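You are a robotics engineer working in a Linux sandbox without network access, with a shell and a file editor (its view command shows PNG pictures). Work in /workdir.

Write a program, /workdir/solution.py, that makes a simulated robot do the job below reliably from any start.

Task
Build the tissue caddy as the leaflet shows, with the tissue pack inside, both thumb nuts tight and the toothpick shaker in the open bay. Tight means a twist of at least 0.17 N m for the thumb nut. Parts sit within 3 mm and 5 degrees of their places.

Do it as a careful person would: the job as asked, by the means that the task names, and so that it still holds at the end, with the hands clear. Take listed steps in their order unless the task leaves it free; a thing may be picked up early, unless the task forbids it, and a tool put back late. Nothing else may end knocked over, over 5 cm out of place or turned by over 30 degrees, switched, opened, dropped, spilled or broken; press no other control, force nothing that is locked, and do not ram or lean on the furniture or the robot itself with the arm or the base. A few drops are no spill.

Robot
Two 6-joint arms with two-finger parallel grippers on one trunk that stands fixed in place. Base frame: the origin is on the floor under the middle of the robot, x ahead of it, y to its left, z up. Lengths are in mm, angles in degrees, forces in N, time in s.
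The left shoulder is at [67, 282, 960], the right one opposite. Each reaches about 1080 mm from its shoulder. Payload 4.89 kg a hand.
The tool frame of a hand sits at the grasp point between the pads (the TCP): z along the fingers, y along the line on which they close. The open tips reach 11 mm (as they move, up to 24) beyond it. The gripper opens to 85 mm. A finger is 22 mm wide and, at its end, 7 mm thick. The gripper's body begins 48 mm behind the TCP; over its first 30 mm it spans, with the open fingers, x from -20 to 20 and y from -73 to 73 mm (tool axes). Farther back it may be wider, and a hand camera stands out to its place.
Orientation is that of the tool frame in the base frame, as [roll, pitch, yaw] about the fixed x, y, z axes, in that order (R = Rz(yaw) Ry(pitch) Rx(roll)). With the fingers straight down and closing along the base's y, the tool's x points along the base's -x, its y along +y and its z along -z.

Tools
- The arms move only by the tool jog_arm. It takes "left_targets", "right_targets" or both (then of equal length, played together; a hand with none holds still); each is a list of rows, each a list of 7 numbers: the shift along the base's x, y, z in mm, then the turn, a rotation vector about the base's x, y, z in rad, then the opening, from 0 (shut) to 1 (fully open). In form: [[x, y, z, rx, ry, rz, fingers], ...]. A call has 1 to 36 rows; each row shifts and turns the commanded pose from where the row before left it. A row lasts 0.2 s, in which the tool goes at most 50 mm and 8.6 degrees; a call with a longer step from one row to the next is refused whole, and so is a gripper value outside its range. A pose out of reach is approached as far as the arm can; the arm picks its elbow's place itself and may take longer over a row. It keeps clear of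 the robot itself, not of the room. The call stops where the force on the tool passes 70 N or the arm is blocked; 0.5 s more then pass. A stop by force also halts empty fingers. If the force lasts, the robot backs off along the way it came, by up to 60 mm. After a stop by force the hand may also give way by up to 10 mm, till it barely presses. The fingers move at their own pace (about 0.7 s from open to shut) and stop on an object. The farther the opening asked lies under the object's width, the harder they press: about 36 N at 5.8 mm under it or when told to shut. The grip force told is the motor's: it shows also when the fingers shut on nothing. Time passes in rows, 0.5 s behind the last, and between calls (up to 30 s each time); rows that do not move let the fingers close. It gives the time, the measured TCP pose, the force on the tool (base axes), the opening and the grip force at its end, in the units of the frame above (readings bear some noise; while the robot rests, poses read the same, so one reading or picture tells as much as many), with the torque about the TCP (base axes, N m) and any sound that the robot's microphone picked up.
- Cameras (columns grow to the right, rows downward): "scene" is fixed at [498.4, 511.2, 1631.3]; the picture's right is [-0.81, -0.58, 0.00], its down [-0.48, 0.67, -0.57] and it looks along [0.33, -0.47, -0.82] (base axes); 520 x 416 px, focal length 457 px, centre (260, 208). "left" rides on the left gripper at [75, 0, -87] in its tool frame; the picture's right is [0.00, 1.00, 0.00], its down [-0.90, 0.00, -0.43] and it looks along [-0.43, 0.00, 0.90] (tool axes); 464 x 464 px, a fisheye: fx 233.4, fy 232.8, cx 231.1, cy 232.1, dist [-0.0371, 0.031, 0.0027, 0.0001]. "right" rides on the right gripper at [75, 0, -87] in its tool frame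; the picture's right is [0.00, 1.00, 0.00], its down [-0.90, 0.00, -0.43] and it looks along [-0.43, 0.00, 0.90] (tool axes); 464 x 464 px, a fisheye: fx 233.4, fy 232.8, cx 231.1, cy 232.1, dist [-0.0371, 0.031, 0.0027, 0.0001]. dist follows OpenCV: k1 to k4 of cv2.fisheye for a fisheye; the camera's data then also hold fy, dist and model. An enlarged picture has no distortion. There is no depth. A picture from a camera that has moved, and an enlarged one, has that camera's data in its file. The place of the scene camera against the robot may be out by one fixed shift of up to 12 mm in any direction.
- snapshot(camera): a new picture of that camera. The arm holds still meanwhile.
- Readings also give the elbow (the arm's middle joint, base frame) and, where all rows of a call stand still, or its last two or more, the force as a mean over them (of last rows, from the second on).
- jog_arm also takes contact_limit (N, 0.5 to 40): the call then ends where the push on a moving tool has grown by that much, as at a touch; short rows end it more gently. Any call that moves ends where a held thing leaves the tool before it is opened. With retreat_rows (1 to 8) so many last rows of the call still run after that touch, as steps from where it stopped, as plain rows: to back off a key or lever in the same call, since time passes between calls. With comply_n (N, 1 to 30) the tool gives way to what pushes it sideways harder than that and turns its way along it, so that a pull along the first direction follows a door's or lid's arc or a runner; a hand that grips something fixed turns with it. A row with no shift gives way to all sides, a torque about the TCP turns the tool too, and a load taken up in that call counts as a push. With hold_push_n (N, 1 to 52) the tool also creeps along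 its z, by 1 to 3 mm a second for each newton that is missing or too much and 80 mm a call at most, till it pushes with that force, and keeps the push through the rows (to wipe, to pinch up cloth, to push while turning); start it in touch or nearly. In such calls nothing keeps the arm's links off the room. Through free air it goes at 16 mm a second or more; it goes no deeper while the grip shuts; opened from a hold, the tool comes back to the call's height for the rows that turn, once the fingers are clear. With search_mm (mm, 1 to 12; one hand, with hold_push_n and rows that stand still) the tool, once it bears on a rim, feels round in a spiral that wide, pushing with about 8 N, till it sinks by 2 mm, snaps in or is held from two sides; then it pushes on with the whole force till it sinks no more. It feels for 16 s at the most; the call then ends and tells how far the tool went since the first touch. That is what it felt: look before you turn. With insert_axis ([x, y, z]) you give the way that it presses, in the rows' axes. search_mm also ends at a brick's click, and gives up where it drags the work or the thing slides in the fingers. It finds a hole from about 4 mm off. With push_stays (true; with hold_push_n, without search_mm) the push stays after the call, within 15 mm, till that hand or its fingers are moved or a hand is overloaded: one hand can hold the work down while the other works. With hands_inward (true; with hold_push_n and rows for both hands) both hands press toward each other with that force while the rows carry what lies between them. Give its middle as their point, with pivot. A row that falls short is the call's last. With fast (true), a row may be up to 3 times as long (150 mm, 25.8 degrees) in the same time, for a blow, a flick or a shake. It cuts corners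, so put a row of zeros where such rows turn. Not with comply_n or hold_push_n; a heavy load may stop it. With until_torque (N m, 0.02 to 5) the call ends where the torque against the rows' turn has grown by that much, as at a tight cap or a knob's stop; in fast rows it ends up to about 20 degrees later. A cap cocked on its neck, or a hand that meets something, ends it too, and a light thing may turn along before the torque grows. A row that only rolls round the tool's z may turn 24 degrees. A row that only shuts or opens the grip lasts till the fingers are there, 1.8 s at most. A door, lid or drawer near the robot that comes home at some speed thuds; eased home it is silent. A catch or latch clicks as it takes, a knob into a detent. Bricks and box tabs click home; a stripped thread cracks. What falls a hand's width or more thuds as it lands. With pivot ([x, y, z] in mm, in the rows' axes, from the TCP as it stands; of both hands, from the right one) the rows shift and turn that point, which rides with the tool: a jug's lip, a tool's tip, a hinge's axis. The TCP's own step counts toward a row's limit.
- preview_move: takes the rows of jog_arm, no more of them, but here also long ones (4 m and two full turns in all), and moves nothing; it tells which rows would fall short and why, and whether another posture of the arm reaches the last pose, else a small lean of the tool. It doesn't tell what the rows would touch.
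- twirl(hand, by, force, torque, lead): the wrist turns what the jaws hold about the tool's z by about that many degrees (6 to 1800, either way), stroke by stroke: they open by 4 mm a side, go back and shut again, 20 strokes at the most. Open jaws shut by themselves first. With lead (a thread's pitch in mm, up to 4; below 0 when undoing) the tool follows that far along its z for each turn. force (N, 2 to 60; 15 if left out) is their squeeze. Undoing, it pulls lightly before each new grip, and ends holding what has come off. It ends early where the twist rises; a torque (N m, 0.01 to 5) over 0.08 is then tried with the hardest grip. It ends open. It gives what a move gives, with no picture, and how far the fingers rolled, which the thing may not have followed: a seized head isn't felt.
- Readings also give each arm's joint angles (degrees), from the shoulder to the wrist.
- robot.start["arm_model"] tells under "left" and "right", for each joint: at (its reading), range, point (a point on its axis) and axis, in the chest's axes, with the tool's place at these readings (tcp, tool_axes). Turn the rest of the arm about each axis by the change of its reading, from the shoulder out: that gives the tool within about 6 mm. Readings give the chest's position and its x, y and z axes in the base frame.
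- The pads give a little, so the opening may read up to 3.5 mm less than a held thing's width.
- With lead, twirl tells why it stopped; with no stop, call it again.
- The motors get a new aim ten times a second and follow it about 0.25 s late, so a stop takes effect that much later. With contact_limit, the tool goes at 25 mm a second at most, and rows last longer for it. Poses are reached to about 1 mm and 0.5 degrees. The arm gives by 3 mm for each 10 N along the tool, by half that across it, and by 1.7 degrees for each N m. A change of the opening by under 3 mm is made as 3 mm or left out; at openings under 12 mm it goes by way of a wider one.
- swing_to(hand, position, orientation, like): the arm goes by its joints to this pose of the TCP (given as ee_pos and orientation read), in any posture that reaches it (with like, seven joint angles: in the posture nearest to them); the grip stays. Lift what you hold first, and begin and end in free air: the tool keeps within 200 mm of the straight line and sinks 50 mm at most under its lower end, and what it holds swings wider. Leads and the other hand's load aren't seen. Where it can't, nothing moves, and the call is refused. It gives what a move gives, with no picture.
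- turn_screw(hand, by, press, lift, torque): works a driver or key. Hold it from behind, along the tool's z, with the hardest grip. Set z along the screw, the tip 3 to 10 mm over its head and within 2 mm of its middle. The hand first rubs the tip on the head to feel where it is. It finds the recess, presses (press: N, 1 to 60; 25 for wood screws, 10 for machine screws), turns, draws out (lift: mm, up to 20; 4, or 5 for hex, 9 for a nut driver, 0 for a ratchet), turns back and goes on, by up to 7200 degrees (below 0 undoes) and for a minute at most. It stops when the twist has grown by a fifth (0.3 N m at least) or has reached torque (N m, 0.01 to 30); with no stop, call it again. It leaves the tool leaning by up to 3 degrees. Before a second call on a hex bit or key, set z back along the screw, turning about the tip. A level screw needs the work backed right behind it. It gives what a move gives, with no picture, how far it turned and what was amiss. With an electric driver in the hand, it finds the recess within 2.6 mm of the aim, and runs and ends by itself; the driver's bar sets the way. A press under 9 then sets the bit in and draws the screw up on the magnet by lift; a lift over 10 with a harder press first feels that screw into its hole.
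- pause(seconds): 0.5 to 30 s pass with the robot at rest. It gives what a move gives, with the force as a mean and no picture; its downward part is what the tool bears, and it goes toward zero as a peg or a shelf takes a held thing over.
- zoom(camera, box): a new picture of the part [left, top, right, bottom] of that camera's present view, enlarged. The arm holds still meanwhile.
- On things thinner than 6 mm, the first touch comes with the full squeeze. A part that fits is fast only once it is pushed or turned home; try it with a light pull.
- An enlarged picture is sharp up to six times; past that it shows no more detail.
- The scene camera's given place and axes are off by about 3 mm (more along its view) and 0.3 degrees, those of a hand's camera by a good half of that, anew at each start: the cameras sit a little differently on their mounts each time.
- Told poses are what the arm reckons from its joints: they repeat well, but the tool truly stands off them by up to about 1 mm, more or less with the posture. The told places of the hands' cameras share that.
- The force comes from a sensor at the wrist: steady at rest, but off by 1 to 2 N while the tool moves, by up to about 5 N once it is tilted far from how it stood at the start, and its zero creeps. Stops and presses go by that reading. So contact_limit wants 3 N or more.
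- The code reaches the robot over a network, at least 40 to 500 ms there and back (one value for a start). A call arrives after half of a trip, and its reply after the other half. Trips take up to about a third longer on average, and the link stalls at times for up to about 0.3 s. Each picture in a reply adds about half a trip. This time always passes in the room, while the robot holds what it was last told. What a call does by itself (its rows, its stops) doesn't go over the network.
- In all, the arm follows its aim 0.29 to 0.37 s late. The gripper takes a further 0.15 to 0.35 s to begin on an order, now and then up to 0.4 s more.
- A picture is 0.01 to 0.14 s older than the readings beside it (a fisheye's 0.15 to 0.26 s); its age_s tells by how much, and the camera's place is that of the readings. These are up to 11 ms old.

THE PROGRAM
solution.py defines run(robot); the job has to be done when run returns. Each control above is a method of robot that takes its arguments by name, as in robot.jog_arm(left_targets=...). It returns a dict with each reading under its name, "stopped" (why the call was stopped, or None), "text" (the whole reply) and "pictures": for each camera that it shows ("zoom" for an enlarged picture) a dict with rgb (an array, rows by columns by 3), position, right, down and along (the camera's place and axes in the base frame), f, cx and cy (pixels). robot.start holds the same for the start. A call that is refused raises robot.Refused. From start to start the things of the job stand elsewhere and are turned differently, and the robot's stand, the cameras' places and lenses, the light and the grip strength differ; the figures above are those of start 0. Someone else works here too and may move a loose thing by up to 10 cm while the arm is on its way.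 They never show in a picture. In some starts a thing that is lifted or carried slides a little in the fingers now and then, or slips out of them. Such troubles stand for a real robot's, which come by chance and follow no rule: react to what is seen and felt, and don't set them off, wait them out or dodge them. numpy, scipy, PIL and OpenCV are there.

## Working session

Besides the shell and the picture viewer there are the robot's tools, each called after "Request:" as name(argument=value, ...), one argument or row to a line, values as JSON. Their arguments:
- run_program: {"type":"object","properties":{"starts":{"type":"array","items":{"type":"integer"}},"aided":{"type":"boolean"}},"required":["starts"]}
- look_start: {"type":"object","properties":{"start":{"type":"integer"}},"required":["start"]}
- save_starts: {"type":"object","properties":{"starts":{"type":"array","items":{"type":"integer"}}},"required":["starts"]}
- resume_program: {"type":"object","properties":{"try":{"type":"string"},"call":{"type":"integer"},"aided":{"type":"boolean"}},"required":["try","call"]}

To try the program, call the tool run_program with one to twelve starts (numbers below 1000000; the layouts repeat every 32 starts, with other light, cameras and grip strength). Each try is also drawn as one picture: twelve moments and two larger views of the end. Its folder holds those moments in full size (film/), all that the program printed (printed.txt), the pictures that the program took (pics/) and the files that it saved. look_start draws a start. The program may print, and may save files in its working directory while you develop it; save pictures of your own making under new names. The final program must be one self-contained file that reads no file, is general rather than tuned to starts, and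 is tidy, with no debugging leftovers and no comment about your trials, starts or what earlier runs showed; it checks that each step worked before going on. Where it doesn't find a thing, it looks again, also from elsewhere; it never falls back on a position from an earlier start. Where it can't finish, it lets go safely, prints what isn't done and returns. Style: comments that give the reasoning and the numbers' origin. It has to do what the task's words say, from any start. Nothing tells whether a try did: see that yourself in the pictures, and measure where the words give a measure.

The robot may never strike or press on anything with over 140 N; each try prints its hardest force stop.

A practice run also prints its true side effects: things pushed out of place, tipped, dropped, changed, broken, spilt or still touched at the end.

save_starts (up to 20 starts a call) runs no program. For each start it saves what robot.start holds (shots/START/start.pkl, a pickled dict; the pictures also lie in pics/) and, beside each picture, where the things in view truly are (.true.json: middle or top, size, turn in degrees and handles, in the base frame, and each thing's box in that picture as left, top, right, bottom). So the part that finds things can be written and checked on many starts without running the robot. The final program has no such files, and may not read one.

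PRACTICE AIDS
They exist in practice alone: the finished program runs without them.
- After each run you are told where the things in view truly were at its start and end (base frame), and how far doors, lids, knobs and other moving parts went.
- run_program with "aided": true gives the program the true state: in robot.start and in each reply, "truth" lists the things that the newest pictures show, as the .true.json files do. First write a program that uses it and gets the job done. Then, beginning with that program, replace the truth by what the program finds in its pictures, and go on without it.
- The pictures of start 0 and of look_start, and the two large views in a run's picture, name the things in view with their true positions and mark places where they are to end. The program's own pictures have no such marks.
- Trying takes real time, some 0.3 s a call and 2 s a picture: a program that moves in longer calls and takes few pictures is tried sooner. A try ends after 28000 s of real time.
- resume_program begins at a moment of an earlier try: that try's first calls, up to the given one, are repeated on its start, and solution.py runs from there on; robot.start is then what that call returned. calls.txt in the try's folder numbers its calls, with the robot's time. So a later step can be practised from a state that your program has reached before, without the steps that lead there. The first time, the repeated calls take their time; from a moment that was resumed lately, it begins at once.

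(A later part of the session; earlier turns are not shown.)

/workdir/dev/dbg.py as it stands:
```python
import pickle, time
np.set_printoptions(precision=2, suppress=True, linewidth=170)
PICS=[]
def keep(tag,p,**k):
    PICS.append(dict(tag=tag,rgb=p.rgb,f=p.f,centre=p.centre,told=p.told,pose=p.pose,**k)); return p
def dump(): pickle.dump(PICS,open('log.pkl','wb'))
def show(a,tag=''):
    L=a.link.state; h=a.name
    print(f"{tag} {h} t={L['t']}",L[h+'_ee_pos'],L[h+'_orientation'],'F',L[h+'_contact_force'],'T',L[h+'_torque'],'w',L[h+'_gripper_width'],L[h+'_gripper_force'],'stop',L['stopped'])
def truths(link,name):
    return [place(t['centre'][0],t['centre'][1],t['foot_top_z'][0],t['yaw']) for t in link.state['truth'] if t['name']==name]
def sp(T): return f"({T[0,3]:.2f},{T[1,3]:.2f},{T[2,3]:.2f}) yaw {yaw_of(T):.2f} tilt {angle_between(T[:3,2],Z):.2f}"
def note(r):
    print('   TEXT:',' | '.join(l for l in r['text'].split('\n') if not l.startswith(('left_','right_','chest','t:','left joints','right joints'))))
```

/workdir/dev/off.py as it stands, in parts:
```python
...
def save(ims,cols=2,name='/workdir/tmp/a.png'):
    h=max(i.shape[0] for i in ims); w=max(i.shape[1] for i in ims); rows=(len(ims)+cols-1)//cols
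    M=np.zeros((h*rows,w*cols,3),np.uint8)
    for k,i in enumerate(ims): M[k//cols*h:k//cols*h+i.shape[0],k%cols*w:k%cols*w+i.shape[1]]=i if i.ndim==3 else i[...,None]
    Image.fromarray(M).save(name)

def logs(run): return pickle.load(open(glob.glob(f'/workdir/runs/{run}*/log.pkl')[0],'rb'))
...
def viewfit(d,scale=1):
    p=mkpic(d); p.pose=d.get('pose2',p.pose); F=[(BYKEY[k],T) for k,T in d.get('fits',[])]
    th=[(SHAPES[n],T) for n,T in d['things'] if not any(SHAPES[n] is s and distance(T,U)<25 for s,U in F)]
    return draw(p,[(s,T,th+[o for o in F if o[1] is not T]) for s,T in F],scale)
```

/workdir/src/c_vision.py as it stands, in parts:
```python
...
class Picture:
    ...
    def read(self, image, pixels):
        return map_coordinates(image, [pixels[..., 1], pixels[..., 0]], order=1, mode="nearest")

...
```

Request:
run_program(
  starts=[32,33,34,35,36,37,38,39,40,41,42,43],
  aided=true,
)

```text
start 32: the program ran to its end; ended at 191 s after 105 calls; force stops 0; side effects: tc cross2 is still touched; picture: runs/020_start32/film.png
truly, at the start (base frame, mm): caddy frame middle [848.0, 42.0, 787.0], turned -98.0 degrees; cross panel middle [905.0, 253.0, 779.0], turned 13.0 degrees; cross panel middle [884.0, 346.0, 779.0], turned 13.0 degrees; cross panel middle [870.0, 409.0, 779.0], turned 13.0 degrees; long panel middle [863.0, 440.0, 779.0], turned 13.0 degrees; long panel middle [891.0, 315.0, 779.0], turned 13.0 degrees; short panel middle [898.0, 284.0, 779.0], turned 13.0 degrees; short panel middle [877.0, 378.0, 779.0], turned 13.0 degrees; tissue pack middle [686.0, -110.0, 765.0], turned -141.0 degrees; slotted lid middle [875.0, -266.0, 756.0], turned -62.0 degrees; toothpick shaker middle [1000.0, 28.0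, 783.0], turned 18.0 degrees; thumb nut middle [711.0, 244.0, 747.0], turned -73.0 degrees; thumb nut middle [946.0, -32.0, 747.0], turned -94.0 degrees; lid rest middle [875.0, -266.0, 746.0], turned -62.0 degrees; panel stand middle [884.0, 346.0, 753.0], turned -77.0 degrees
truly, at the end (base frame, mm): caddy frame middle [767.0, 71.0, 787.0], turned -73.0 degrees; cross panel middle [737.0, 172.0, 787.0], turned 18.0 degrees; cross panel middle [884.0, 346.0, 779.0], turned 13.0 degrees; cross panel middle [782.0, 28.0, 848.0], turned 18.0 degrees; long panel middle [863.0, 440.0, 779.0], turned 13.0 degrees; long panel middle [891.0, 315.0, 779.0], turned 13.0 degrees; short panel middle [898.0, 284.0, 779.0], turned 13.0 degrees; short panel middle [877.0, 378.0, 779.0], turned 13.0 degrees; tissue pack middle [686.0, -110.0, 765.0], turned -141.0 degrees; slotted lid middle [875.0, -266.0, 756.0], turned -62.0 degrees; toothpick shaker middle [1000.0, 28.0, 783.0], turned 18.0 degrees; thumb nut middle [711.0, 244.0, 747.0], turned -73.0 degrees; thumb nut middle [946.0, -32.0, 747.0], turned -94.0 degrees; lid rest middle [875.0, -266.0, 746.0], turned -62.0 degrees; panel stand middle [884.0, 346.0, 753.0], turned -77.0 degrees; leaflet middle [1150.0, -37.0, 873.0], turned -88.0 degrees

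start 33: the program ran to its end; ended at 322 s after 155 calls; force stops 0; side effects: none; picture: runs/020_start33/film.png
truly, at the start (base frame, mm): caddy frame middle [879.0, -28.0, 787.0], turned -86.0 degrees; cross panel middle [871.0, 187.0, 779.0], turned -24.0 degrees; cross panel middle [910.0, 275.0, 779.0], turned -24.0 degrees; cross panel middle [936.0, 333.0, 779.0], turned -24.0 degrees; long panel middle [949.0, 362.0, 779.0], turned -24.0 degrees; long panel middle [897.0, 246.0, 779.0], turned -24.0 degrees; short panel middle [884.0, 216.0, 779.0], turned -24.0 degrees; short panel middle [923.0, 304.0, 779.0], turned -24.0 degrees; tissue pack middle [787.0, -246.0, 765.0], turned -93.0 degrees; slotted lid middle [933.0, -326.0, 756.0], turned -58.0 degrees; toothpick shaker middle [751.0, -19.0, 783.0], turned 64.0 degrees; thumb nut middle [689.0, 90.0, 747.0], turned -146.0 degrees; thumb nut middle [985.0, 17.0, 747.0], turned 95.0 degrees; panel stand middle [910.0, 275.0, 753.0], turned -114.0 degrees
truly, at the end (base frame, mm): caddy frame middle [768.0, 2.0, 787.0], turned -110.0 degrees; cross panel middle [753.0, -40.0, 787.0], turned -19.0 degrees; cross panel middle [803.0, 101.0, 787.0], turned -20.0 degrees; cross panel middle [733.0, -97.0, 787.0], turned -19.0 degrees; long panel middle [741.0, 44.0, 787.0], turned 70.0 degrees; long panel middle [898.0, 245.0, 779.0], turned -24.0 degrees; short panel middle [884.0, 217.0, 779.0], turned -24.0 degrees; short panel middle [923.0, 304.0, 779.0], turned -24.0 degrees; tissue pack middle [777.0, 29.0, 781.0], turned -110.0 degrees; slotted lid middle [933.0, -326.0, 756.0], turned -58.0 degrees; toothpick shaker middle [686.0, -160.0, 783.0], turned 64.0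 degrees; thumb nut middle [689.0, 90.0, 747.0], turned -146.0 degrees; panel stand middle [910.0, 275.0, 753.0], turned -114.0 degrees; leaflet middle [1116.0, 66.0, 873.0], turned -90.0 degrees

start 34: the program ran to its end; ended at 576 s after 240 calls; force stops 0; side effects: none; picture: runs/020_start34/film.png
truly, at the start (base frame, mm): caddy frame middle [840.0, -125.0, 787.0], turned 2.0 degrees; cross panel middle [866.0, 124.0, 779.0], turned 5.0 degrees; cross panel middle [857.0, 219.0, 779.0], turned 5.0 degrees; cross panel middle [851.0, 283.0, 779.0], turned 5.0 degrees; long panel middle [848.0, 315.0, 779.0], turned 5.0 degrees; long panel middle [860.0, 187.0, 779.0], turned 5.0 degrees; short panel middle [863.0, 156.0, 779.0], turned 5.0 degrees; short panel middle [854.0, 251.0, 779.0], turned 5.0 degrees; tissue pack middle [717.0, -331.0, 765.0], turned 147.0 degrees; slotted lid middle [850.0, -369.0, 756.0], turned -90.0 degrees; toothpick shaker middle [669.0, 266.0, 783.0], turned 66.0 degrees; thumb nut middle [685.0, -93.0, 747.0], turned 150.0 degrees; thumb nut middle [679.0, -149.0, 747.0], turned -26.0 degrees; lid rest middle [850.0, -369.0, 746.0], turned -90.0 degrees
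truly, at the end (base frame, mm): caddy frame middle [740.0, 16.0, 787.0], turned -6.0 degrees; cross panel middle [785.0, 12.0, 787.0], turned -96.0 degrees; cross panel middle [636.0, 28.0, 787.0], turned -96.0 degrees; cross panel middle [844.0, 5.0, 787.0], turned -96.0 degrees; long panel middle [707.0, -20.0, 787.0], turned -6.0 degrees; long panel middle [715.0, 59.0, 787.0], turned -6.0 degrees; short panel middle [811.0, -31.0, 787.0], turned -6.0 degrees; short panel middle [819.0, 49.0, 787.0], turned -6.0 degrees; tissue pack middle [710.0, 18.0, 781.0], turned 175.0 degrees; slotted lid middle [712.0, 18.0, 831.0], turned -5.0 degrees; toothpick shaker middle [669.0, 266.0, 783.0], turned 66.0 degrees; thumb nut middle [685.0, -93.0, 747.0], turned 150.0 degrees; thumb nut middle [683.0, -180.0, 747.0], turned -26.0 degrees; lid rest middle [850.0, -369.0, 746.0], turned -89.0 degrees; panel stand middle [857.0, 219.0, 753.0], turned -85.0 degrees

start 35: the program ran to its end; ended at 500 s after 246 calls; force stops 0; side effects: none; picture: runs/020_start35/film.png
truly, at the start (base frame, mm): caddy frame middle [861.0, -48.0, 787.0], turned -90.0 degrees; cross panel middle [889.0, 132.0, 779.0], turned -16.0 degrees; cross panel middle [914.0, 225.0, 779.0], turned -16.0 degrees; cross panel middle [932.0, 286.0, 779.0], turned -16.0 degrees; long panel middle [940.0, 317.0, 779.0], turned -16.0 degrees; long panel middle [906.0, 194.0, 779.0], turned -16.0 degrees; short panel middle [897.0, 163.0, 779.0], turned -16.0 degrees; short panel middle [923.0, 256.0, 779.0], turned -16.0 degrees; tissue pack middle [734.0, -257.0, 765.0], turned -127.0 degrees; slotted lid middle [895.0, -273.0, 756.0], turned -88.0 degrees; toothpick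 shaker middle [698.0, 126.0, 783.0], turned 93.0 degrees; thumb nut middle [742.0, -52.0, 747.0], turned 128.0 degrees; thumb nut middle [750.0, -156.0, 747.0], turned 8.0 degrees; black tray middle [215.0, 830.0, 755.0], turned 0.0 degrees
truly, at the end (base frame, mm): caddy frame middle [741.0, 52.0, 787.0], turned -18.0 degrees; cross panel middle [841.0, 20.0, 787.0], turned 72.0 degrees; cross panel middle [642.0, 86.0, 787.0], turned 71.0 degrees; long panel middle [699.0, 24.0, 787.0], turned -18.0 degrees; long panel middle [726.0, 99.0, 787.0], turned -18.0 degrees; short panel middle [800.0, -9.0, 787.0], turned -18.0 degrees; short panel middle [826.0, 66.0, 787.0], turned -18.0 degrees; tissue pack middle [713.0, 62.0, 781.0], turned 162.0 degrees; slotted lid middle [713.0, 62.0, 822.0], turned -19.0 degrees; toothpick shaker middle [680.0, 221.0, 783.0], turned 93.0 degrees; thumb nut middle [709.0, -82.0, 747.0], turned 97.0 degrees; thumb nut middle [750.0, -156.0, 747.0], turned 8.0 degrees; lid rest middle [896.0, -273.0, 746.0], turned -88.0 degrees; panel stand middle [914.0, 225.0, 753.0], turned -106.0 degrees; leaflet middle [1118.0, -168.0, 873.0], turned -106.0 degrees

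start 36: the program ran to its end; ended at 182 s after 83 calls; force stops 0; side effects: none; picture: runs/020_start36/film.png
truly, at the start (base frame, mm): caddy frame middle [910.0, -130.0, 787.0], turned -125.0 degrees; cross panel middle [852.0, 71.0, 779.0], turned -4.0 degrees; cross panel middle [859.0, 167.0, 779.0], turned -4.0 degrees; cross panel middle [864.0, 231.0, 779.0], turned -4.0 degrees; long panel middle [866.0, 263.0, 779.0], turned -4.0 degrees; long panel middle [856.0, 135.0, 779.0], turned -4.0 degrees; short panel middle [854.0, 103.0, 779.0], turned -4.0 degrees; short panel middle [861.0, 199.0, 779.0], turned -4.0 degrees; tissue pack middle [758.0, -360.0, 765.0], turned -21.0 degrees; slotted lid middle [960.0, -388.0, 756.0], turned -61.0 degrees; toothpick shaker middle [706.0, -65.0, 783.0], turned 128.0 degrees; thumb nut middle [704.0, -194.0, 747.0], turned -124.0 degrees; thumb nut middle [1000.0, 29.0, 747.0], turned -177.0 degrees
truly, at the end (base frame, mm): caddy frame middle [734.0, -19.0, 787.0], turned -84.0 degrees; cross panel middle [723.0, 85.0, 787.0], turned 6.0 degrees; cross panel middle [738.0, -64.0, 787.0], turned 6.0 degrees; cross panel middle [864.0, 231.0, 779.0], turned -4.0 degrees; long panel middle [866.0, 263.0, 779.0], turned -4.0 degrees; long panel middle [856.0, 135.0, 779.0], turned -4.0 degrees; short panel middle [854.0, 103.0, 779.0], turned -4.0 degrees; short panel middle [861.0, 199.0, 779.0], turned -4.0 degrees; tissue pack middle [758.0, -360.0, 765.0], turned -21.0 degrees; slotted lid middle [960.0, -388.0, 756.0], turned -61.0 degrees; toothpick shaker middle [709.0, 183.0, 783.0], turned 158.0 degrees; thumb nut middle [704.0, -194.0, 747.0], turned -124.0 degrees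; thumb nut middle [1000.0, 29.0, 747.0], turned -177.0 degrees; panel stand middle [859.0, 167.0, 753.0], turned -94.0 degrees; lid rest middle [960.0, -388.0, 746.0], turned -61.0 degrees

start 37: the program ran to its end; ended at 242 s after 108 calls; force stops 0; side effects: tc cross2 is still touched; picture: runs/020_start37/film.png
truly, at the start (base frame, mm): caddy frame middle [811.0, -102.0, 787.0], turned -175.0 degrees; cross panel middle [802.0, 86.0, 779.0], turned 9.0 degrees; cross panel middle [787.0, 181.0, 779.0], turned 9.0 degrees; cross panel middle [777.0, 244.0, 779.0], turned 9.0 degrees; long panel middle [772.0, 276.0, 779.0], turned 9.0 degrees; long panel middle [792.0, 149.0, 779.0], turned 9.0 degrees; short panel middle [797.0, 118.0, 779.0], turned 9.0 degrees; short panel middle [782.0, 212.0, 779.0], turned 9.0 degrees; tissue pack middle [733.0, -321.0, 765.0], turned -42.0 degrees; slotted lid middle [892.0, -280.0, 756.0], turned -89.0 degrees; toothpick shaker middle [953.0, 264.0, 783.0], turned 91.0 degrees; thumb nut middle [794.0, 17.0, 747.0], turned 115.0 degrees; thumb nut middle [650.0, -208.0, 747.0], turned -87.0 degrees; panel stand middle [787.0, 181.0, 753.0], turned -81.0 degrees; lid rest middle [892.0, -280.0, 746.0], turned -89.0 degrees
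truly, at the end (base frame, mm): caddy frame middle [704.0, -52.0, 787.0], turned 114.0 degrees; cross panel middle [747.0, -148.0, 787.0], turned 24.0 degrees; cross panel middle [686.0, -11.0, 787.0], turned 24.0 degrees; cross panel middle [662.0, 44.0, 847.0], turned 25.0 degrees; long panel middle [772.0, 276.0, 779.0], turned 9.0 degrees; long panel middle [792.0, 149.0, 779.0], turned 9.0 degrees; short panel middle [797.0, 118.0, 779.0], turned 9.0 degrees; short panel middle [782.0, 212.0, 779.0], turned 9.0 degrees; tissue pack middle [733.0, -321.0, 765.0], turned -42.0 degrees; slotted lid middle [892.0, -280.0, 756.0], turned -89.0 degrees; toothpick shaker middle [953.0, 264.0, 783.0], turned 91.0 degrees; thumb nut middle [794.0, 17.0, 747.0], turned 115.0 degrees; thumb nut middle [650.0, -208.0, 747.0], turned -87.0 degrees; panel stand middle [787.0, 181.0, 753.0], turned -81.0 degrees; lid rest middle [892.0, -280.0, 746.0], turned -89.0 degrees; leaflet middle [1060.0, -184.0, 873.0], turned -91.0 degrees

start 38: the program ran to its end; ended at 968 s after 307 calls; force stops 0; side effects: none; picture: runs/020_start38/film.png
truly, at the start (base frame, mm): caddy frame middle [880.0, -64.0, 787.0], turned -91.0 degrees; cross panel middle [907.0, 143.0, 779.0], turned -2.0 degrees; cross panel middle [911.0, 239.0, 779.0], turned -2.0 degrees; cross panel middle [913.0, 303.0, 779.0], turned -2.0 degrees; long panel middle [914.0, 335.0, 779.0], turned -2.0 degrees; long panel middle [910.0, 207.0, 779.0], turned -2.0 degrees; short panel middle [909.0, 175.0, 779.0], turned -2.0 degrees; short panel middle [912.0, 271.0, 779.0], turned -2.0 degrees; tissue pack middle [736.0, -49.0, 765.0], turned 58.0 degrees; slotted lid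 middle [881.0, -355.0, 756.0], turned -120.0 degrees; toothpick shaker middle [653.0, -205.0, 783.0], turned 18.0 degrees; thumb nut middle [671.0, 125.0, 747.0], turned -155.0 degrees; thumb nut middle [983.0, -195.0, 747.0], turned 70.0 degrees; lid rest middle [881.0, -355.0, 746.0], turned -120.0 degrees; panel stand middle [911.0, 239.0, 753.0], turned -92.0 degrees
truly, at the end (base frame, mm): caddy frame middle [771.0, -22.0, 787.0], turned -114.0 degrees; cross panel middle [753.0, -64.0, 787.0], turned -24.0 degrees; cross panel middle [813.0, 73.0, 787.0], turned -24.0 degrees; cross panel middle [728.0, -118.0, 787.0], turned -24.0 degrees; long panel middle [746.0, 21.0, 787.0], turned 66.0 degrees; long panel middle [820.0, -11.0, 787.0], turned 66.0 degrees; short panel middle [704.0, -75.0, 787.0], turned -114.0 degrees; short panel middle [777.0, -107.0, 787.0], turned -114.0 degrees; tissue pack middle [781.0, 5.0, 781.0], turned 66.0 degrees; slotted lid middle [782.0, 5.0, 822.0], turned -114.0 degrees; toothpick shaker middle [741.0, -91.0, 799.0], turned 55.0 degrees; thumb nut middle [789.0, -80.0, 833.0], turned 166.0 degrees; thumb nut middle [777.0, 90.0, 833.0], turned -90.0 degrees; lid rest middle [882.0, -355.0, 746.0], turned -120.0 degrees

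start 39: the program ran to its end; ended at 185 s after 89 calls; force stops 0; side effects: none; picture: runs/020_start39/film.png
truly, at the start (base frame, mm): caddy frame middle [895.0, -79.0, 787.0], turned 104.0 degrees; cross panel middle [768.0, 145.0, 779.0], turned 0.0 degrees; cross panel middle [767.0, 241.0, 779.0], turned 0.0 degrees; cross panel middle [767.0, 305.0, 779.0], turned 0.0 degrees; long panel middle [767.0, 337.0, 779.0], turned 0.0 degrees; long panel middle [768.0, 209.0, 779.0], turned 0.0 degrees; short panel middle [768.0, 177.0, 779.0], turned 0.0 degrees; short panel middle [767.0, 273.0, 779.0], turned 0.0 degrees; tissue pack middle [762.0, -304.0, 765.0], turned 74.0 degrees; slotted lid middle [913.0, -355.0, 756.0], turned -107.0 degrees; toothpick shaker middle [723.0, -81.0, 783.0], turned 10.0 degrees; thumb nut middle [872.0, 132.0, 747.0], turned 151.0 degrees; thumb nut middle [667.0, -47.0, 747.0], turned -78.0 degrees; panel stand middle [767.0, 241.0, 753.0], turned -90.0 degrees; lid rest middle [913.0, -355.0, 746.0], turned -107.0 degrees
truly, at the end (base frame, mm): caddy frame middle [737.0, 23.0, 787.0], turned 145.0 degrees; cross panel middle [701.0, 50.0, 787.0], turned 55.0 degrees; cross panel middle [823.0, -37.0, 787.0], turned 55.0 degrees; cross panel middle [764.0, 304.0, 779.0], turned 0.0 degrees; long panel middle [767.0, 337.0, 779.0], turned 0.0 degrees; long panel middle [768.0, 209.0, 779.0], turned 0.0 degrees; short panel middle [768.0, 177.0, 779.0], turned 0.0 degrees; short panel middle [767.0, 273.0, 779.0], turned 0.0 degrees; tissue pack middle [762.0, -304.0, 765.0], turned 74.0 degrees; slotted lid middle [913.0, -355.0, 756.0], turned -107.0 degrees; toothpick shaker middle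 [723.0, -81.0, 783.0], turned 10.0 degrees; thumb nut middle [872.0, 132.0, 747.0], turned 151.0 degrees; thumb nut middle [667.0, -47.0, 747.0], turned -78.0 degrees; panel stand middle [767.0, 241.0, 753.0], turned -90.0 degrees

start 40: the program ran to its end; ended at 449 s after 205 calls; force stops 0; side effects: tc short0 is still touched; picture: runs/020_start40/film.png
truly, at the start (base frame, mm): caddy frame middle [978.0, -121.0, 787.0], turned -98.0 degrees; cross panel middle [736.0, 73.0, 779.0], turned -10.0 degrees; cross panel middle [751.0, 168.0, 779.0], turned -10.0 degrees; cross panel middle [762.0, 231.0, 779.0], turned -10.0 degrees; long panel middle [767.0, 263.0, 779.0], turned -10.0 degrees; long panel middle [746.0, 137.0, 779.0], turned -10.0 degrees; short panel middle [741.0, 105.0, 779.0], turned -10.0 degrees; short panel middle [757.0, 200.0, 779.0], turned -10.0 degrees; tissue pack middle [816.0, -324.0, 765.0], turned -71.0 degrees; slotted lid middle [951.0, -363.0, 756.0], turned -102.0 degrees; toothpick shaker middle [791.0, -63.0, 783.0], turned 62.0 degrees; thumb nut middle [856.0, 100.0, 747.0], turned -171.0 degrees; thumb nut middle [755.0, -426.0, 747.0], turned -66.0 degrees; panel stand middle [751.0, 168.0, 753.0], turned -100.0 degrees; lid rest middle [951.0, -363.0, 746.0], turned -102.0 degrees
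truly, at the end (base frame, mm): caddy frame middle [707.0, -80.0, 787.0], turned -90.0 degrees; cross panel middle [708.0, -185.0, 787.0], turned 0.0 degrees; cross panel middle [707.0, 24.0, 787.0], turned 0.0 degrees; cross panel middle [709.0, -126.0, 787.0], turned 0.0 degrees; long panel middle [667.0, -51.0, 787.0], turned -90.0 degrees; long panel middle [747.0, -50.0, 787.0], turned -90.0 degrees; short panel middle [668.0, -154.0, 848.0], turned -90.0 degrees; short panel middle [757.0, 201.0, 779.0], turned -10.0 degrees; tissue pack middle [707.0, -51.0, 781.0], turned 90.0 degrees; slotted lid middle [951.0, -363.0, 756.0], turned -102.0 degrees; toothpick shaker middle [689.0, -301.0, 783.0], turned 32.0 degrees; thumb nut middle [856.0, 100.0, 747.0], turned -171.0 degrees; thumb nut middle [755.0, -426.0, 747.0], turned -66.0 degrees; panel stand middle [751.0, 169.0, 753.0], turned -100.0 degrees; lid rest middle [951.0, -363.0, 746.0], turned -102.0 degrees

start 41: the program ran to its end; ended at 278 s after 136 calls; force stops 0; side effects: none; picture: runs/020_start41/film.png
truly, at the start (base frame, mm): caddy frame middle [874.0, -11.0, 787.0], turned 107.0 degrees; cross panel middle [908.0, 174.0, 779.0], turned 30.0 degrees; cross panel middle [860.0, 257.0, 779.0], turned 30.0 degrees; cross panel middle [828.0, 312.0, 779.0], turned 30.0 degrees; long panel middle [812.0, 340.0, 779.0], turned 30.0 degrees; long panel middle [876.0, 229.0, 779.0], turned 30.0 degrees; short panel middle [892.0, 202.0, 779.0], turned 30.0 degrees; short panel middle [844.0, 285.0, 779.0], turned 30.0 degrees; tissue pack middle [780.0, -272.0, 765.0], turned -38.0 degrees; slotted lid middle [929.0, -296.0, 756.0], turned -85.0 degrees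; toothpick shaker middle [649.0, 101.0, 783.0], turned -107.0 degrees; thumb nut middle [619.0, 32.0, 747.0], turned 92.0 degrees; thumb nut middle [720.0, 84.0, 747.0], turned -68.0 degrees; panel stand middle [860.0, 257.0, 753.0], turned -60.0 degrees
truly, at the end (base frame, mm): caddy frame middle [777.0, -35.0, 787.0], turned 59.0 degrees; cross panel middle [800.0, 4.0, 787.0], turned -31.0 degrees; cross panel middle [723.0, -125.0, 787.0], turned -31.0 degrees; cross panel middle [831.0, 55.0, 787.0], turned -31.0 degrees; long panel middle [812.0, 340.0, 779.0], turned 30.0 degrees; long panel middle [727.0, 460.0, 771.0], turned 0.0 degrees; short panel middle [892.0, 202.0, 779.0], turned 30.0 degrees; short panel middle [844.0, 285.0, 779.0], turned 30.0 degrees; tissue pack middle [762.0, -60.0, 781.0], turned 59.0 degrees; slotted lid middle [929.0, -296.0, 756.0], turned -85.0 degrees; toothpick shaker middle [649.0, 101.0, 783.0], turned -107.0 degrees; thumb nut middle [619.0, 32.0, 747.0], turned 92.0 degrees; thumb nut middle [720.0, 84.0, 747.0], turned -68.0 degrees; panel stand middle [860.0, 257.0, 753.0], turned -60.0 degrees

start 42: the program ran to its end; ended at 156 s after 76 calls; force stops 0; side effects: tc cross1 is still touched; picture: runs/020_start42/film.png
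truly, at the start (base frame, mm): caddy frame middle [915.0, -84.0, 787.0], turned 93.0 degrees; cross panel middle [889.0, 128.0, 779.0], turned -13.0 degrees; cross panel middle [911.0, 221.0, 779.0], turned -13.0 degrees; cross panel middle [925.0, 284.0, 779.0], turned -13.0 degrees; long panel middle [932.0, 315.0, 779.0], turned -13.0 degrees; long panel middle [904.0, 190.0, 779.0], turned -13.0 degrees; short panel middle [896.0, 159.0, 779.0], turned -13.0 degrees; short panel middle [918.0, 253.0, 779.0], turned -13.0 degrees; tissue pack middle [660.0, -306.0, 765.0], turned -74.0 degrees; slotted lid middle [920.0, -365.0, 756.0], turned -83.0 degrees; toothpick shaker middle [764.0, -126.0, 783.0], turned -97.0 degrees; thumb nut middle [664.0, 222.0, 747.0], turned 1.0 degrees; thumb nut middle [641.0, -156.0, 747.0], turned -104.0 degrees; black tray middle [215.0, 830.0, 755.0], turned 0.0 degrees
truly, at the end (base frame, mm): caddy frame middle [767.0, 58.0, 787.0], turned 102.0 degrees; cross panel middle [889.0, 128.0, 779.0], turned -13.0 degrees; cross panel middle [791.0, -44.0, 847.0], turned 12.0 degrees; cross panel middle [925.0, 284.0, 779.0], turned -13.0 degrees; long panel middle [932.0, 315.0, 779.0], turned -13.0 degrees; long panel middle [904.0, 190.0, 779.0], turned -13.0 degrees; short panel middle [896.0, 159.0, 779.0], turned -13.0 degrees; short panel middle [918.0, 252.0, 779.0], turned -13.0 degrees; tissue pack middle [660.0, -306.0, 765.0], turned -74.0 degrees; slotted lid middle [920.0, -365.0, 756.0], turned -83.0 degrees; toothpick shaker middle [764.0, -126.0, 783.0], turned -97.0 degrees; thumb nut middle [664.0, 222.0, 747.0], turned 1.0 degrees; thumb nut middle [641.0, -156.0, 747.0], turned -104.0 degrees; panel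 stand middle [911.0, 221.0, 753.0], turned -103.0 degrees; lid rest middle [920.0, -365.0, 746.0], turned -83.0 degrees; leaflet middle [1142.0, 2.0, 873.0], turned -99.0 degrees

start 43: the program ran to its end; ended at 731 s after 286 calls; force stops 0; side effects: none; picture: runs/020_start43/film.png
truly, at the start (base frame, mm): caddy frame middle [860.0, -37.0, 787.0], turned -104.0 degrees; cross panel middle [824.0, 185.0, 779.0], turned 4.0 degrees; cross panel middle [817.0, 280.0, 779.0], turned 4.0 degrees; cross panel middle [812.0, 344.0, 779.0], turned 4.0 degrees; long panel middle [810.0, 376.0, 779.0], turned 4.0 degrees; long panel middle [819.0, 248.0, 779.0], turned 4.0 degrees; short panel middle [822.0, 216.0, 779.0], turned 4.0 degrees; short panel middle [815.0, 312.0, 779.0], turned 4.0 degrees; tissue pack middle [690.0, -245.0, 765.0], turned -137.0 degrees; slotted lid middle [847.0, -313.0, 756.0], turned -105.0 degrees; toothpick shaker middle [967.0, 142.0, 783.0], turned 45.0 degrees; thumb nut middle [671.0, 30.0, 747.0], turned -31.0 degrees; thumb nut middle [1006.0, -211.0, 747.0], turned 177.0 degrees; panel stand middle [817.0, 280.0, 753.0], turned -86.0 degrees; lid rest middle [847.0, -313.0, 746.0], turned -105.0 degrees
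truly, at the end (base frame, mm): caddy frame middle [773.0, -15.0, 787.0], turned -112.0 degrees; cross panel middle [757.0, -57.0, 787.0], turned -22.0 degrees; cross panel middle [811.0, 82.0, 787.0], turned -21.0 degrees; cross panel middle [735.0, -114.0, 787.0], turned -21.0 degrees; long panel middle [747.0, 28.0, 787.0], turned 68.0 degrees; long panel middle [821.0, -2.0, 787.0], turned 69.0 degrees; short panel middle [708.0, -70.0, 787.0], turned -112.0 degrees; short panel middle [783.0, -99.0, 787.0], turned -111.0 degrees; tissue pack middle [783.0, 11.0, 781.0], turned -111.0 degrees; slotted lid middle [784.0, 12.0, 822.0], turned -112.0 degrees; toothpick shaker middle [746.0, -83.0, 822.0], turned 154.0 degrees; thumb nut middle [774.0, 97.0, 833.0], turned -59.0 degrees; thumb nut middle [742.0, -102.0, 767.0], turned 179.0 degrees; panel stand middle [817.0, 280.0, 753.0], turned -86.0 degrees; lid rest middle [847.0, -313.0, 746.0], turned -105.0 degrees
```

```bash
cd /workdir && for s in 32 33 34 35 36 37 39 40 41 42; do echo "== $s"; tail -22 runs/020_start$s/trace.txt | grep -v '^  File\|^    [a-z^~]\|^      *\^\|^     *~' | tail -9 | cut -c1-260; done
```

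```text
== 32
    [105 191s] jog_arm >> stopped in row 8 (left hand): TOUCH
  [105 191s] lower left 89.0 -> 24.1 left [782.8, 28.3, 880.6] [179.8, -1.2, -162.4] F [0.4, 0.0, -0.6] T [-0.01, 0.04, -0.02] w 4.9 18.0
Traceback (most recent call last):
<run_path>.Trouble: the cross panel doesn't enter its grooves

END [105 191s] 28 pictures, cpu 9
== 33
[148 307s] fit_panel long panel 
[148 307s] grip long panel 
   grasp long panel   14.0 left [897.22 246.13 814.19] (-24.233688276943873, array([-0.02,  0.02,  0.  ])) goal (816.11,17.06,765.51) yaw 70.29 tilt 0.06
      fit pine152 p[36] 0.96 n139 d [ 0.92 -0.9  -0.06 -0.16  0.06  0.04] 
  [154 320s] opening 0.0 left [898.6, 245.5, 814.1] [-179.7, 0.0, 155.8] F [-0.3, -0.6, 0.4] T [0.02, 0.0, 0.01] w 4.8 19.2
    [155 322s] jog_arm >> stopped in row 4 (left hand): the held thing left the tool; the commanded pose is now the measured one
<run_path>.Trouble: the left arm was stopped: stopped in row 4 (left hand): the held thing left the tool; the commanded pose is now the measured one

END [155 322s] 37 pictures, cpu 11
== 34
    [238 572s] jog_arm >> stopped in row 4 (right hand): TOUCH
  [238 572s] lower right 14.0 -> 11.4 right [683.9, -179.9, 770.0] [-179.9, 0.5, -175.5] F [-0.2, -0.4, 0.7] T [0.07, -0.08, 0.04] w 22.5 26.8
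  [239 574s] opening 38.0 right [683.7, -180.0, 770.0] [-179.9, 0.5, -175.5] F [-0.2, -0.8, 0.4] T [0.1, -0.02, 0.05] w 38.4 0.0
33, in run
    Builder(robot).build()
<run_path>.Trouble: no grasp of the thumb nut suits its place

END [240 576s] 51 pictures, cpu 17
== 35
  [242 492s] opening 0.0 right [708.4, -80.6, 769.5] [179.9, -0.1, -158.6] F [0.2, 0.5, 0.6] T [-0.06, 0.03, 0.01] w 22.4 34.5
  [244 497s] lower right 14.0 -> 11.8 right [709.3, -80.6, 769.4] [179.9, -0.1, -158.6] F [-0.6, -0.5, 4.8] T [0.0, 0.07, 0.02] w 22.4 34.7
  [245 499s] opening 38.0 right [709.3, -80.6, 769.4] [179.9, -0.1, -158.6] F [0.6, -0.1, 1.6] T [0.0, 0.08, 0.02] w 38.4 0.0
33, in run
    Builder(robot).build()
<run_path>.Trouble: no grasp of the thumb nut suits its place

END [246 500s] 51 pictures, cpu 20
== 36
   in hand [-0.73 -0.51 66.18 -0.12 -0.19  0.08] frame (734.87,-19.87,738.83) yaw -83.93 tilt 0.09
   [81 174s] settled [ 0.28  0.09  0.05  0.06  0.06 -0.15]
    [82 180s] jog_arm >> stopped in row 23 (left hand): TOUCH
  [82 180s] lower left 89.0 -> 84.2 left [739.1, -64.3, 823.7] [-179.9, -0.3, -173.7] F [-0.3, 0.1, 1.2] T [0.01, -0.05, 0.01] w 4.9 27.2
    [83 182s] jog_arm >> stopped in row 6 (left hand): the held thing left the tool; the commanded pose is now the measured one
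.3, 10, 0.15), (0.45, 0.18, 1, 0.22, 0.3, min(yaw_limit, 0.28)))
<run_path>.Trouble: the left arm was stopped: stopped in row 6 (left hand): the held thing left the tool; the commanded pose is now the measured one

END [83 182s] 21 pictures, cpu 8
== 37
    [108 242s] jog_arm >> stopped in row 8 (left hand): TOUCH
  [108 242s] lower left 89.0 -> 24.5 left [663.5, 44.7, 881.3] [-179.9, -1.3, -155.5] F [0.2, -0.1, -0.4] T [0.02, 0.01, 0.01] w 4.9 30.2
Traceback (most recent call last):
<run_path>.Trouble: the cross panel doesn't enter its grooves

END [108 242s] 29 pictures, cpu 8
== 39
[81 168s] grip cross panel 
   grasp cross panel   14.0 left [767.75 304.05 809.85] (0.4631777476979831, array([ 0.02,  0.04, -0.  ])) goal (651.73,85.17,754.20) yaw 54.62 tilt 0.07
      fit pine92 p[20] 0.98 n87 d [0.07 1.16 0.2  0.12 0.   0.22] 
  [87 182s] opening 0.0 left [767.6, 304.3, 809.7] [179.9, -0.2, -179.1] F [0.0, 0.5, 1.2] T [0.0, 0.0, 0.01] w 4.8 19.5
    [89 185s] jog_arm >> stopped in row 5 (left hand): the held thing left the tool; the commanded pose is now the measured one
.3, 10, 0.15), (0.45, 0.18, 1, 0.22, 0.3, min(yaw_limit, 0.28)))
<run_path>.Trouble: the left arm was stopped: stopped in row 5 (left hand): the held thing left the tool; the commanded pose is now the measured one

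END [89 185s] 21 pictures, cpu 6
== 40
    [205 449s] jog_arm >> stopped in row 9 (left hand): TOUCH
  [205 449s] lower left 89.0 -> 27.1 left [667.3, -153.4, 881.9] [-179.9, 2.1, 90.0] F [-0.3, -0.8, 0.5] T [0.13, -0.04, -0.01] w 4.8 35.5
Traceback (most recent call last):
<run_path>.Trouble: the short panel doesn't enter its grooves

END [205 449s] 44 pictures, cpu 11
== 41
    [134 275s] jog_arm >> stopped in row 4 (left hand): TOUCH
  [134 275s] lower left 14.0 -> 12.5 left [727.1, 460.6, 805.4] [-179.8, -0.2, -179.8] F [0.3, -0.2, 0.4] T [0.06, 0.06, 0.03] w 4.8 41.5
  [135 276s] opening 19.0 left [727.1, 460.6, 805.4] [-179.8, -0.2, -179.8] F [-0.1, -0.3, -0.1] T [0.06, 0.0, 0.02] w 18.9 0.1
38, in run
    Builder(robot).build()
<run_path>.Trouble: no grasp of the long panel suits its place

END [136 278s] 29 pictures, cpu 8
== 42
    [76 156s] jog_arm >> stopped in row 9 (left hand): TOUCH
  [76 156s] lower left 89.0 -> 26.6 left [790.5, -44.2, 882.0] [-179.6, 0.1, -168.1] F [-0.6, 0.4, 0.4] T [-0.1, 0.04, 0.0] w 4.9 33.5
Traceback (most recent call last):
<run_path>.Trouble: the cross panel doesn't enter its grooves

END [76 156s] 23 pictures, cpu 7
```

```bash
cd /workdir && for s in 32 37 42; do echo "== $s"; tac runs/020_start$s/trace.txt | sed '/fit_panel/q' | tac | grep -v '^  File\|^    [a-zA-Z^~]\|^      *\^\|^     *~\|TOUCH' | head -22 | cut -c1-190; grep mount runs/020_start$s/trace.txt; done
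```

```text
== 32
<run_path>.Trouble: the cross panel doesn't enter its grooves

END [105 191s] 28 pictures, cpu 9
== 37
<run_path>.Trouble: the cross panel doesn't enter its grooves

END [108 242s] 29 pictures, cpu 8
== 42
<run_path>.Trouble: the cross panel doesn't enter its grooves

END [76 156s] 23 pictures, cpu 7
```

```bash
cd /workdir && for s in 32 37 42; do echo "== $s"; tac runs/020_start$s/trace.txt | sed '/\] fit_panel/q' | tac | grep -v '^  File\|^    [a-zA-Z^~]\|^      *\^\|^     *~\|TOUCH' | head -18 | cut -c1-170; grep mount runs/020_start$s/trace.txt; done
```

```text
== 32
[66 127s] fit_panel cross panel 
[66 127s] grip cross panel 
   grasp cross panel   14.0 left [871.96 408.03 812.14] (12.570401961946855, array([-0.02,  0.02,  0.  ])) goal (781.86,28.23,754.58) yaw 17.46 tilt 0.02
      fit pine92 p[19] 0.93 n100 d [-0.85  0.24  0.47 -0.03 -0.01  0.02] 
  [72 140s] opening 0.0 left [870.9, 409.4, 811.7] [-179.8, -0.3, -167.6] F [0.1, 0.0, -0.5] T [-0.01, 0.0, 0.01] w 4.9 17.9
      fit walnut274 p[20, 21] 0.73 n249 d [-0.15 -0.78 -1.37  0.04 -0.04 -0.14] [-0.84  0.92 -6.64  0.07 -0.05  0.1 ]
      fit pine92 p[20, 21] 0.70 n129 d [ 0.98  0.5  -1.01  0.06 -0.61  0.21] 
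   in hand [ 0.16 -0.49 63.77 -0.1  -0.9   0.01] frame (768.20,70.37,738.63) yaw -72.68 tilt 0.06
   [82 158s] settled [ 0.02 -0.09  0.07  0.13 -0.14  0.13]
  [83 161s] lower left 89.0 -> 25.6 left [782.1, 28.6, 879.7] [-179.9, -0.8, -162.8] F [0.0, 0.5, -0.4] T [-0.01, 0.06, 0.0] w 4.9 19.2
      fit walnut274 p[22, 23] 0.72 n245 d [ 0.15  0.34 -1.32  0.04 -0.03  0.04] [-0.8   0.95 -6.61  0.06 -0.06  0.09]
      fit pine92 p[22, 23] 0.69 n128 d [ 0.16 -0.02 -0.19 -0.05 -0.35  0.1 ] 
   in hand [ 0.02 -0.48 63.58 -0.14 -1.24  0.11] frame (768.35,70.71,738.68) yaw -72.65 tilt 0.05
   [89 168s] settled [-0.19  0.06 -0.09 -0.02  0.1   0.26]
  [90 170s] lower left 89.0 -> 25.2 left [782.8, 28.9, 880.1] [-179.9, -1.3, -162.8] F [0.5, -0.4, -1.0] T [0.03, 0.08, 0.0] w 4.9 18.6
      fit walnut274 p[24, 25] 0.73 n250 d [ 0.07 -0.08 -1.2   0.04 -0.04  0.01] [-0.74  1.25 -6.55  0.06 -0.05  0.09]
      fit pine92 p[24, 25] 0.69 n129 d [ 0.25 -0.06  0.01  0.09  0.07  0.05] 
   in hand [ 0.33 -0.61 63.58 -0.05 -1.17  0.16] frame (768.42,70.63,738.80) yaw -72.63 tilt 0.05
== 37
[70 168s] fit_panel cross panel 
[70 168s] grip cross panel 
   grasp cross panel   14.0 left [778.42 243.14 813.27] (9.060948697807437, array([-0.01,  0.02,  0.  ])) goal (660.85,42.94,754.88) yaw 24.23 tilt 0.03
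      fit pine92 p[20] 0.97 n105 d [-0.99  0.28  0.45 -0.04 -0.    0.05] 
  [76 183s] opening 0.0 left [778.2, 243.5, 813.3] [-180.0, 0.0, -170.7] F [0.1, -0.3, 0.7] T [0.06, 0.0, 0.01] w 4.9 30.7
      fit walnut274 p[21, 22] 0.83 n299 d [ 0.48  0.43 -1.77  0.07  0.06  0.17] [-0.85 -0.06 -3.9   0.06 -0.13 -0.05]
      fit pine92 p[21, 22] 0.89 n155 d [ 0.33 -0.52 -0.4  -0.03  0.16 -0.04] 
   in hand [ 1.26 -0.46 64.88  0.02  0.18  0.15] frame (704.42,-52.37,738.23) yaw 114.41 tilt 0.10
   [84 201s] settled [ 0.11 -0.13  0.49  0.02 -0.04  0.05]
  [85 203s] lower left 89.0 -> 24.0 left [661.7, 43.7, 881.8] [179.9, 0.2, -155.5] F [0.1, 0.3, 0.3] T [-0.02, 0.01, -0.02] w 4.9 29.9
      fit walnut274 p[23, 24] 0.81 n296 d [ 0.17  0.1  -1.68  0.06  0.05 -0.1 ] [-0.86  0.11 -4.13  0.06 -0.13 -0.02]
      fit pine92 p[23, 24] 0.88 n154 d [-0.32 -0.05 -0.48 -0.03 -0.   -0.01] 
   in hand [ 0.95 -0.49 64.4  -0.01  0.18  0.14] frame (704.60,-52.27,738.32) yaw 114.31 tilt 0.07
   [90 210s] settled [ 0.22 -0.08 -0.35 -0.04 -0.04 -0.06]
  [91 213s] lower left 89.0 -> 24.6 left [663.3, 44.0, 881.6] [179.9, 0.2, -155.5] F [0.0, 0.1, 0.2] T [0.0, -0.01, 0.02] w 4.9 30.2
      fit walnut274 p[25, 26] 0.83 n306 d [ 0.01  0.08 -1.71  0.08  0.06  0.03] [-1.1   0.02 -3.8   0.07 -0.14 -0.04]
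      fit pine92 p[25, 26] 0.88 n154 d [ 0.22  0.04 -0.01  0.   -1.24  0.01] 
   in hand [ 0.08 -0.45 64.39 -0.01 -1.06  0.14] frame (704.60,-52.19,738.29) yaw 114.34 tilt 0.10
== 42
[40 91s] fit_panel cross panel 
[40 91s] grip cross panel 
   grasp cross panel   14.0 left [913.6  221.16 812.32] (-12.818632899419391, array([ 0.  ,  0.02, -0.  ])) goal (787.62,-44.99,756.09) yaw 11.63 tilt 0.08
      fit pine92 p[14] 0.96 n104 d [-2.88 -0.49  0.61  0.01  0.   -0.12] 
  [45 103s] opening 0.0 left [910.9, 220.4, 813.5] [179.9, 0.0, 167.3] F [0.4, 1.4, 0.5] T [-0.01, 0.0, -0.01] w 4.9 33.1
      fit walnut274 p[15, 16] 0.71 n190 d [ 1.19  0.22 -2.14  0.02  0.03  0.12] [-0.33 -0.32 -6.72  0.07 -0.03  0.  ]
      fit pine92 p[15, 16] 0.74 n131 d [ 0.34 -0.66 -0.4  -0.12 -0.08 -0.07] 
   in hand [ 0.52 -0.45 65.87 -0.02 -0.05  0.16] frame (767.65,58.06,737.86) yaw 101.75 tilt 0.04
   [53 119s] settled [-0.14  0.02 -0.33 -0.19 -0.08  0.12]
  [54 122s] lower left 89.0 -> 25.3 left [789.3, -44.5, 881.7] [179.8, 0.0, -168.2] F [0.1, 0.4, 0.3] T [-0.05, 0.02, 0.0] w 4.9 33.1
      fit walnut274 p[17, 18] 0.70 n188 d [ 0.13  0.03 -1.86  0.02  0.01  0.21] [-0.19 -0.97 -5.67  0.07 -0.03  0.01]
      fit pine92 p[17, 18] 0.71 n130 d [ 0.06 -0.06  1.56 -0.03  0.09 -0.08] 
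   in hand [ 0.66 -0.49 67.42 -0.05  0.03  0.09] frame (767.78,58.09,738.14) yaw 101.97 tilt 0.02
   [63 135s] settled [-0.18 -0.05  0.42  0.07  0.23  0.15]
  [64 138s] lower left 89.0 -> 26.2 left [790.2, -44.0, 881.9] [-179.9, -0.2, -168.1] F [-0.2, 0.8, -0.1] T [-0.1, -0.04, 0.0] w 4.9 33.1
      fit walnut274 p[19, 20] 0.69 n186 d [ 0.38 -0.14 -1.85  0.02  0.01  0.08] [-0.47 -1.16 -5.6   0.07 -0.04  0.01]
      fit pine92 p[19, 20] 0.72 n134 d [-0.1  -0.08  0.06 -0.01 -0.01 -0.04] 
   in hand [ 0.55 -0.56 67.48 -0.06  0.02  0.04] frame (768.16,57.95,738.15) yaw 102.05 tilt 0.02
```

```bash
cd /workdir && for s in 32 33 34 35 36 37 38 39 40 41 42 43; do echo "== $s"; grep -A1 '\] calibrate' runs/020_start$s/trace.txt | grep fit | cut -c7-170;  grep 'fit walnut274 p\[[0-9]*, [0-9]*\] ' runs/020_start$s/trace.txt | head -1 | cut -c7-170; done
```

```text
== 32
fit walnut274 p[8, 9, 10, 11] 0.90 n969 d [-1.77  1.21  0.   -0.07 -0.05  0.19] [-1.64  1.53  0.35 -0.1   0.18 -0.11]
fit walnut274 p[12, 13, 14, 15] 0.89 n852 d [ 1.23 -0.49 -0.03 -0.08 -0.05 -0.23] [ 0.42  1.08 -0.8   0.26  0.05 -0.01]
fit walnut274 p[17, 18] 0.74 n265 d [ 0.92  0.26 -1.43 -0.02  0.02  0.28] [-1.   -0.29 -1.81 -0.01 -0.13 -0.01]
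== 33
fit walnut274 p[9, 10, 11, 12] 0.93 n895 d [-3.1  -1.17 -0.01 -0.01 -0.04  0.12] [ 0.08 -1.59 -3.83 -0.03  0.12 -0.06]
fit walnut274 p[13, 14, 15, 16] 0.94 n1013 d [ 0.95  0.4  -0.01 -0.12 -0.07  0.08] [-1.88  0.49  1.5   0.12  0.27 -0.08]
fit walnut274 p[18, 19] 0.68 n244 d [ 0.65 -0.48 -0.85 -0.04 -0.02 -0.1 ] [-4.41  2.07 -6.26  0.03 -0.01 -0.11]
== 34
fit walnut274 p[8, 9, 10, 11] 0.95 n938 d [ 2.85  0.77  0.01 -0.02 -0.02 -0.12] [ 0.76  1.15  1.01 -0.28 -0.32  0.02]
fit walnut274 p[12, 13, 14, 15] 0.94 n975 d [-2.32  0.19 -0.01 -0.05  0.02  0.13] [-0.49  0.69 -0.54 -0.09  0.01  0.02]
fit walnut274 p[17, 18] 0.71 n206 d [ 0.17 -0.01 -0.8   0.1   0.04  0.12] [ 1.27 -1.65 -5.62  0.1  -0.11 -0.04]
== 35
fit walnut274 p[7, 8, 9, 10] 0.90 n848 d [ 0.15 -0.75  0.05 -0.04  0.   -0.37] [ 0.44 -0.8   2.11  0.08 -0.29  0.19]
fit walnut274 p[11, 12, 13, 14] 0.94 n973 d [-1.4  -1.81 -0.01 -0.04 -0.02  0.02] [ 0.28  0.8  -0.52  0.06 -0.06  0.1 ]
fit walnut274 p[16, 17] 0.71 n257 d [ 0.37  0.81 -1.36 -0.05  0.05 -0.16] [-1.24 -1.41 -2.78  0.    0.07  0.03]
== 36
fit walnut274 p[7, 8, 9, 10] 0.95 n944 d [ 2.76  1.34 -0.06 -0.01 -0.02 -0.12] [ 0.56  3.45 -1.09 -0.11 -0.16  0.06]
fit walnut274 p[11, 12, 13, 14] 0.92 n925 d [ 0.5  -0.83 -0.01 -0.03 -0.04  0.24] [ 0.18 -0.39 -0.73  0.04 -0.01 -0.11]
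fit walnut274 p[16, 17] 0.82 n297 d [ 0.75  0.41 -1.38 -0.02  0.02 -0.14] [-1.34 -0.41 -2.04  0.03 -0.01 -0.14]
== 37
fit walnut274 p[6, 7, 8, 9] 0.92 n886 d [-0.56  1.86  0.03 -0.01  0.02 -0.06] [ 1.58 -0.6   1.69 -0.09  0.05  0.02]
fit walnut274 p[10, 11, 12, 13] 0.93 n974 d [ 1.5  -0.74  0.02 -0.02 -0.02  0.16] [ 0.86 -1.39  0.06 -0.1  -0.02 -0.09]
fit walnut274 p[15, 16] 0.74 n209 d [ 0.78  0.43 -1.94  0.04 -0.01 -0.09] [-1.4  -1.67 -5.03  0.15  0.05 -0.02]
== 38
fit walnut274 p[12, 13, 14, 15] 0.93 n878 d [-0.4  -1.67 -0.01 -0.    0.04 -0.02] [-0.61 -0.84 -1.34 -0.08 -0.15 -0.02]
fit walnut274 p[16, 17, 18, 19] 0.95 n1025 d [-0.56  1.03 -0.01 -0.05 -0.03  0.27] [ 0.26 -0.77 -2.08 -0.07  0.23 -0.15]
fit walnut274 p[21, 22] 0.85 n297 d [ 0.4  -0.42 -0.81  0.05  0.01 -0.04] [ 0.47  0.04  0.07  0.06  0.06 -0.06]
== 39
fit walnut274 p[6, 7, 8, 9] 0.93 n955 d [ 1.36 -1.01  0.04 -0.07 -0.02  0.08] [-1.84 -0.81  2.69 -0.05  0.08 -0.08]
fit walnut274 p[10, 11, 12, 13] 0.92 n961 d [ 0.19  1.34 -0.05 -0.09  0.01  0.13] [ 1.68  1.97 -4.07  0.04 -0.04 -0.07]
fit walnut274 p[15, 16] 0.70 n218 d [ 0.26  0.64 -1.43 -0.12 -0.04  0.15] [-1.13 -1.3  -0.11 -0.08 -0.05  0.03]
== 40
fit walnut274 p[7, 8, 9, 10] 0.96 n954 d [ 0.07 -1.36 -0.02  0.03 -0.09 -0.11] [-1.19  0.19 -1.41 -0.01 -0.11  0.09]
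fit walnut274 p[11, 12, 13, 14] 0.95 n971 d [-1.08  0.5   0.    0.01 -0.03 -0.05] [-1.66 -0.61 -0.9   0.25  0.28 -0.13]
fit walnut274 p[16, 17] 0.82 n283 d [ 0.43 -0.16 -0.77  0.08  0.03  0.08] [ 0.72 -0.32 -0.08  0.09 -0.03  0.01]
== 41
fit walnut274 p[6, 7, 8, 9] 0.95 n993 d [ 2.52 -0.86 -0.02 -0.04 -0.09  0.38] [-0.36  0.31 -1.62  0.17  0.26 -0.12]
fit walnut274 p[10, 11, 12, 13] 0.92 n881 d [-1.35  0.46 -0.02 -0.08 -0.09 -0.35] [ 0.14  1.64  0.39  0.14 -0.02 -0.04]
fit walnut274 p[15, 16] 0.79 n230 d [ 0.37 -0.08 -0.76  0.02  0.07  0.18] [ 0.13 -0.08 -4.37  0.06 -0.17 -0.04]
== 42
fit walnut274 p[6, 7, 8, 9] 0.94 n930 d [ 2.02  0.85  0.02 -0.01 -0.06  0.05] [-0.4   0.89  2.94 -0.04  0.04 -0.06]
fit walnut274 p[10, 11, 12, 13] 0.93 n940 d [-0.23 -1.29 -0.01 -0.04 -0.07 -0.18] [-0.96 -1.   -1.78  0.15 -0.02  0.15]
fit walnut274 p[15, 16] 0.71 n190 d [ 1.19  0.22 -2.14  0.02  0.03  0.12] [-0.33 -0.32 -6.72  0.07 -0.03  0.  ]
== 43
fit walnut274 p[6, 7, 8, 9] 0.93 n897 d [-1.23 -3.24 -0.   -0.05 -0.02  0.07] [-1.99 -1.36 -2.06  0.09 -0.   -0.08]
fit walnut274 p[10, 11, 12, 13] 0.93 n1009 d [ 0.96  0.5   0.03 -0.07 -0.07  0.01] [-0.86 -1.79  0.61  0.18 -0.03 -0.15]
fit walnut274 p[15, 16] 0.84 n302 d [ 0.49 -0.63 -0.88 -0.06  0.05 -0.03] [-0.85 -0.14 -1.78 -0.04 -0.03 -0.03]
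```

```bash
cd /workdir && cat > tmp/t.py <<'EOF'
exec(open('/workdir/dev/off.py').read())
L=logs('020_start42')
save([viewfit(L[k],2) for k in (15,16)],2)
EOF
python3 tmp/t.py
```

```text
(no output)
```

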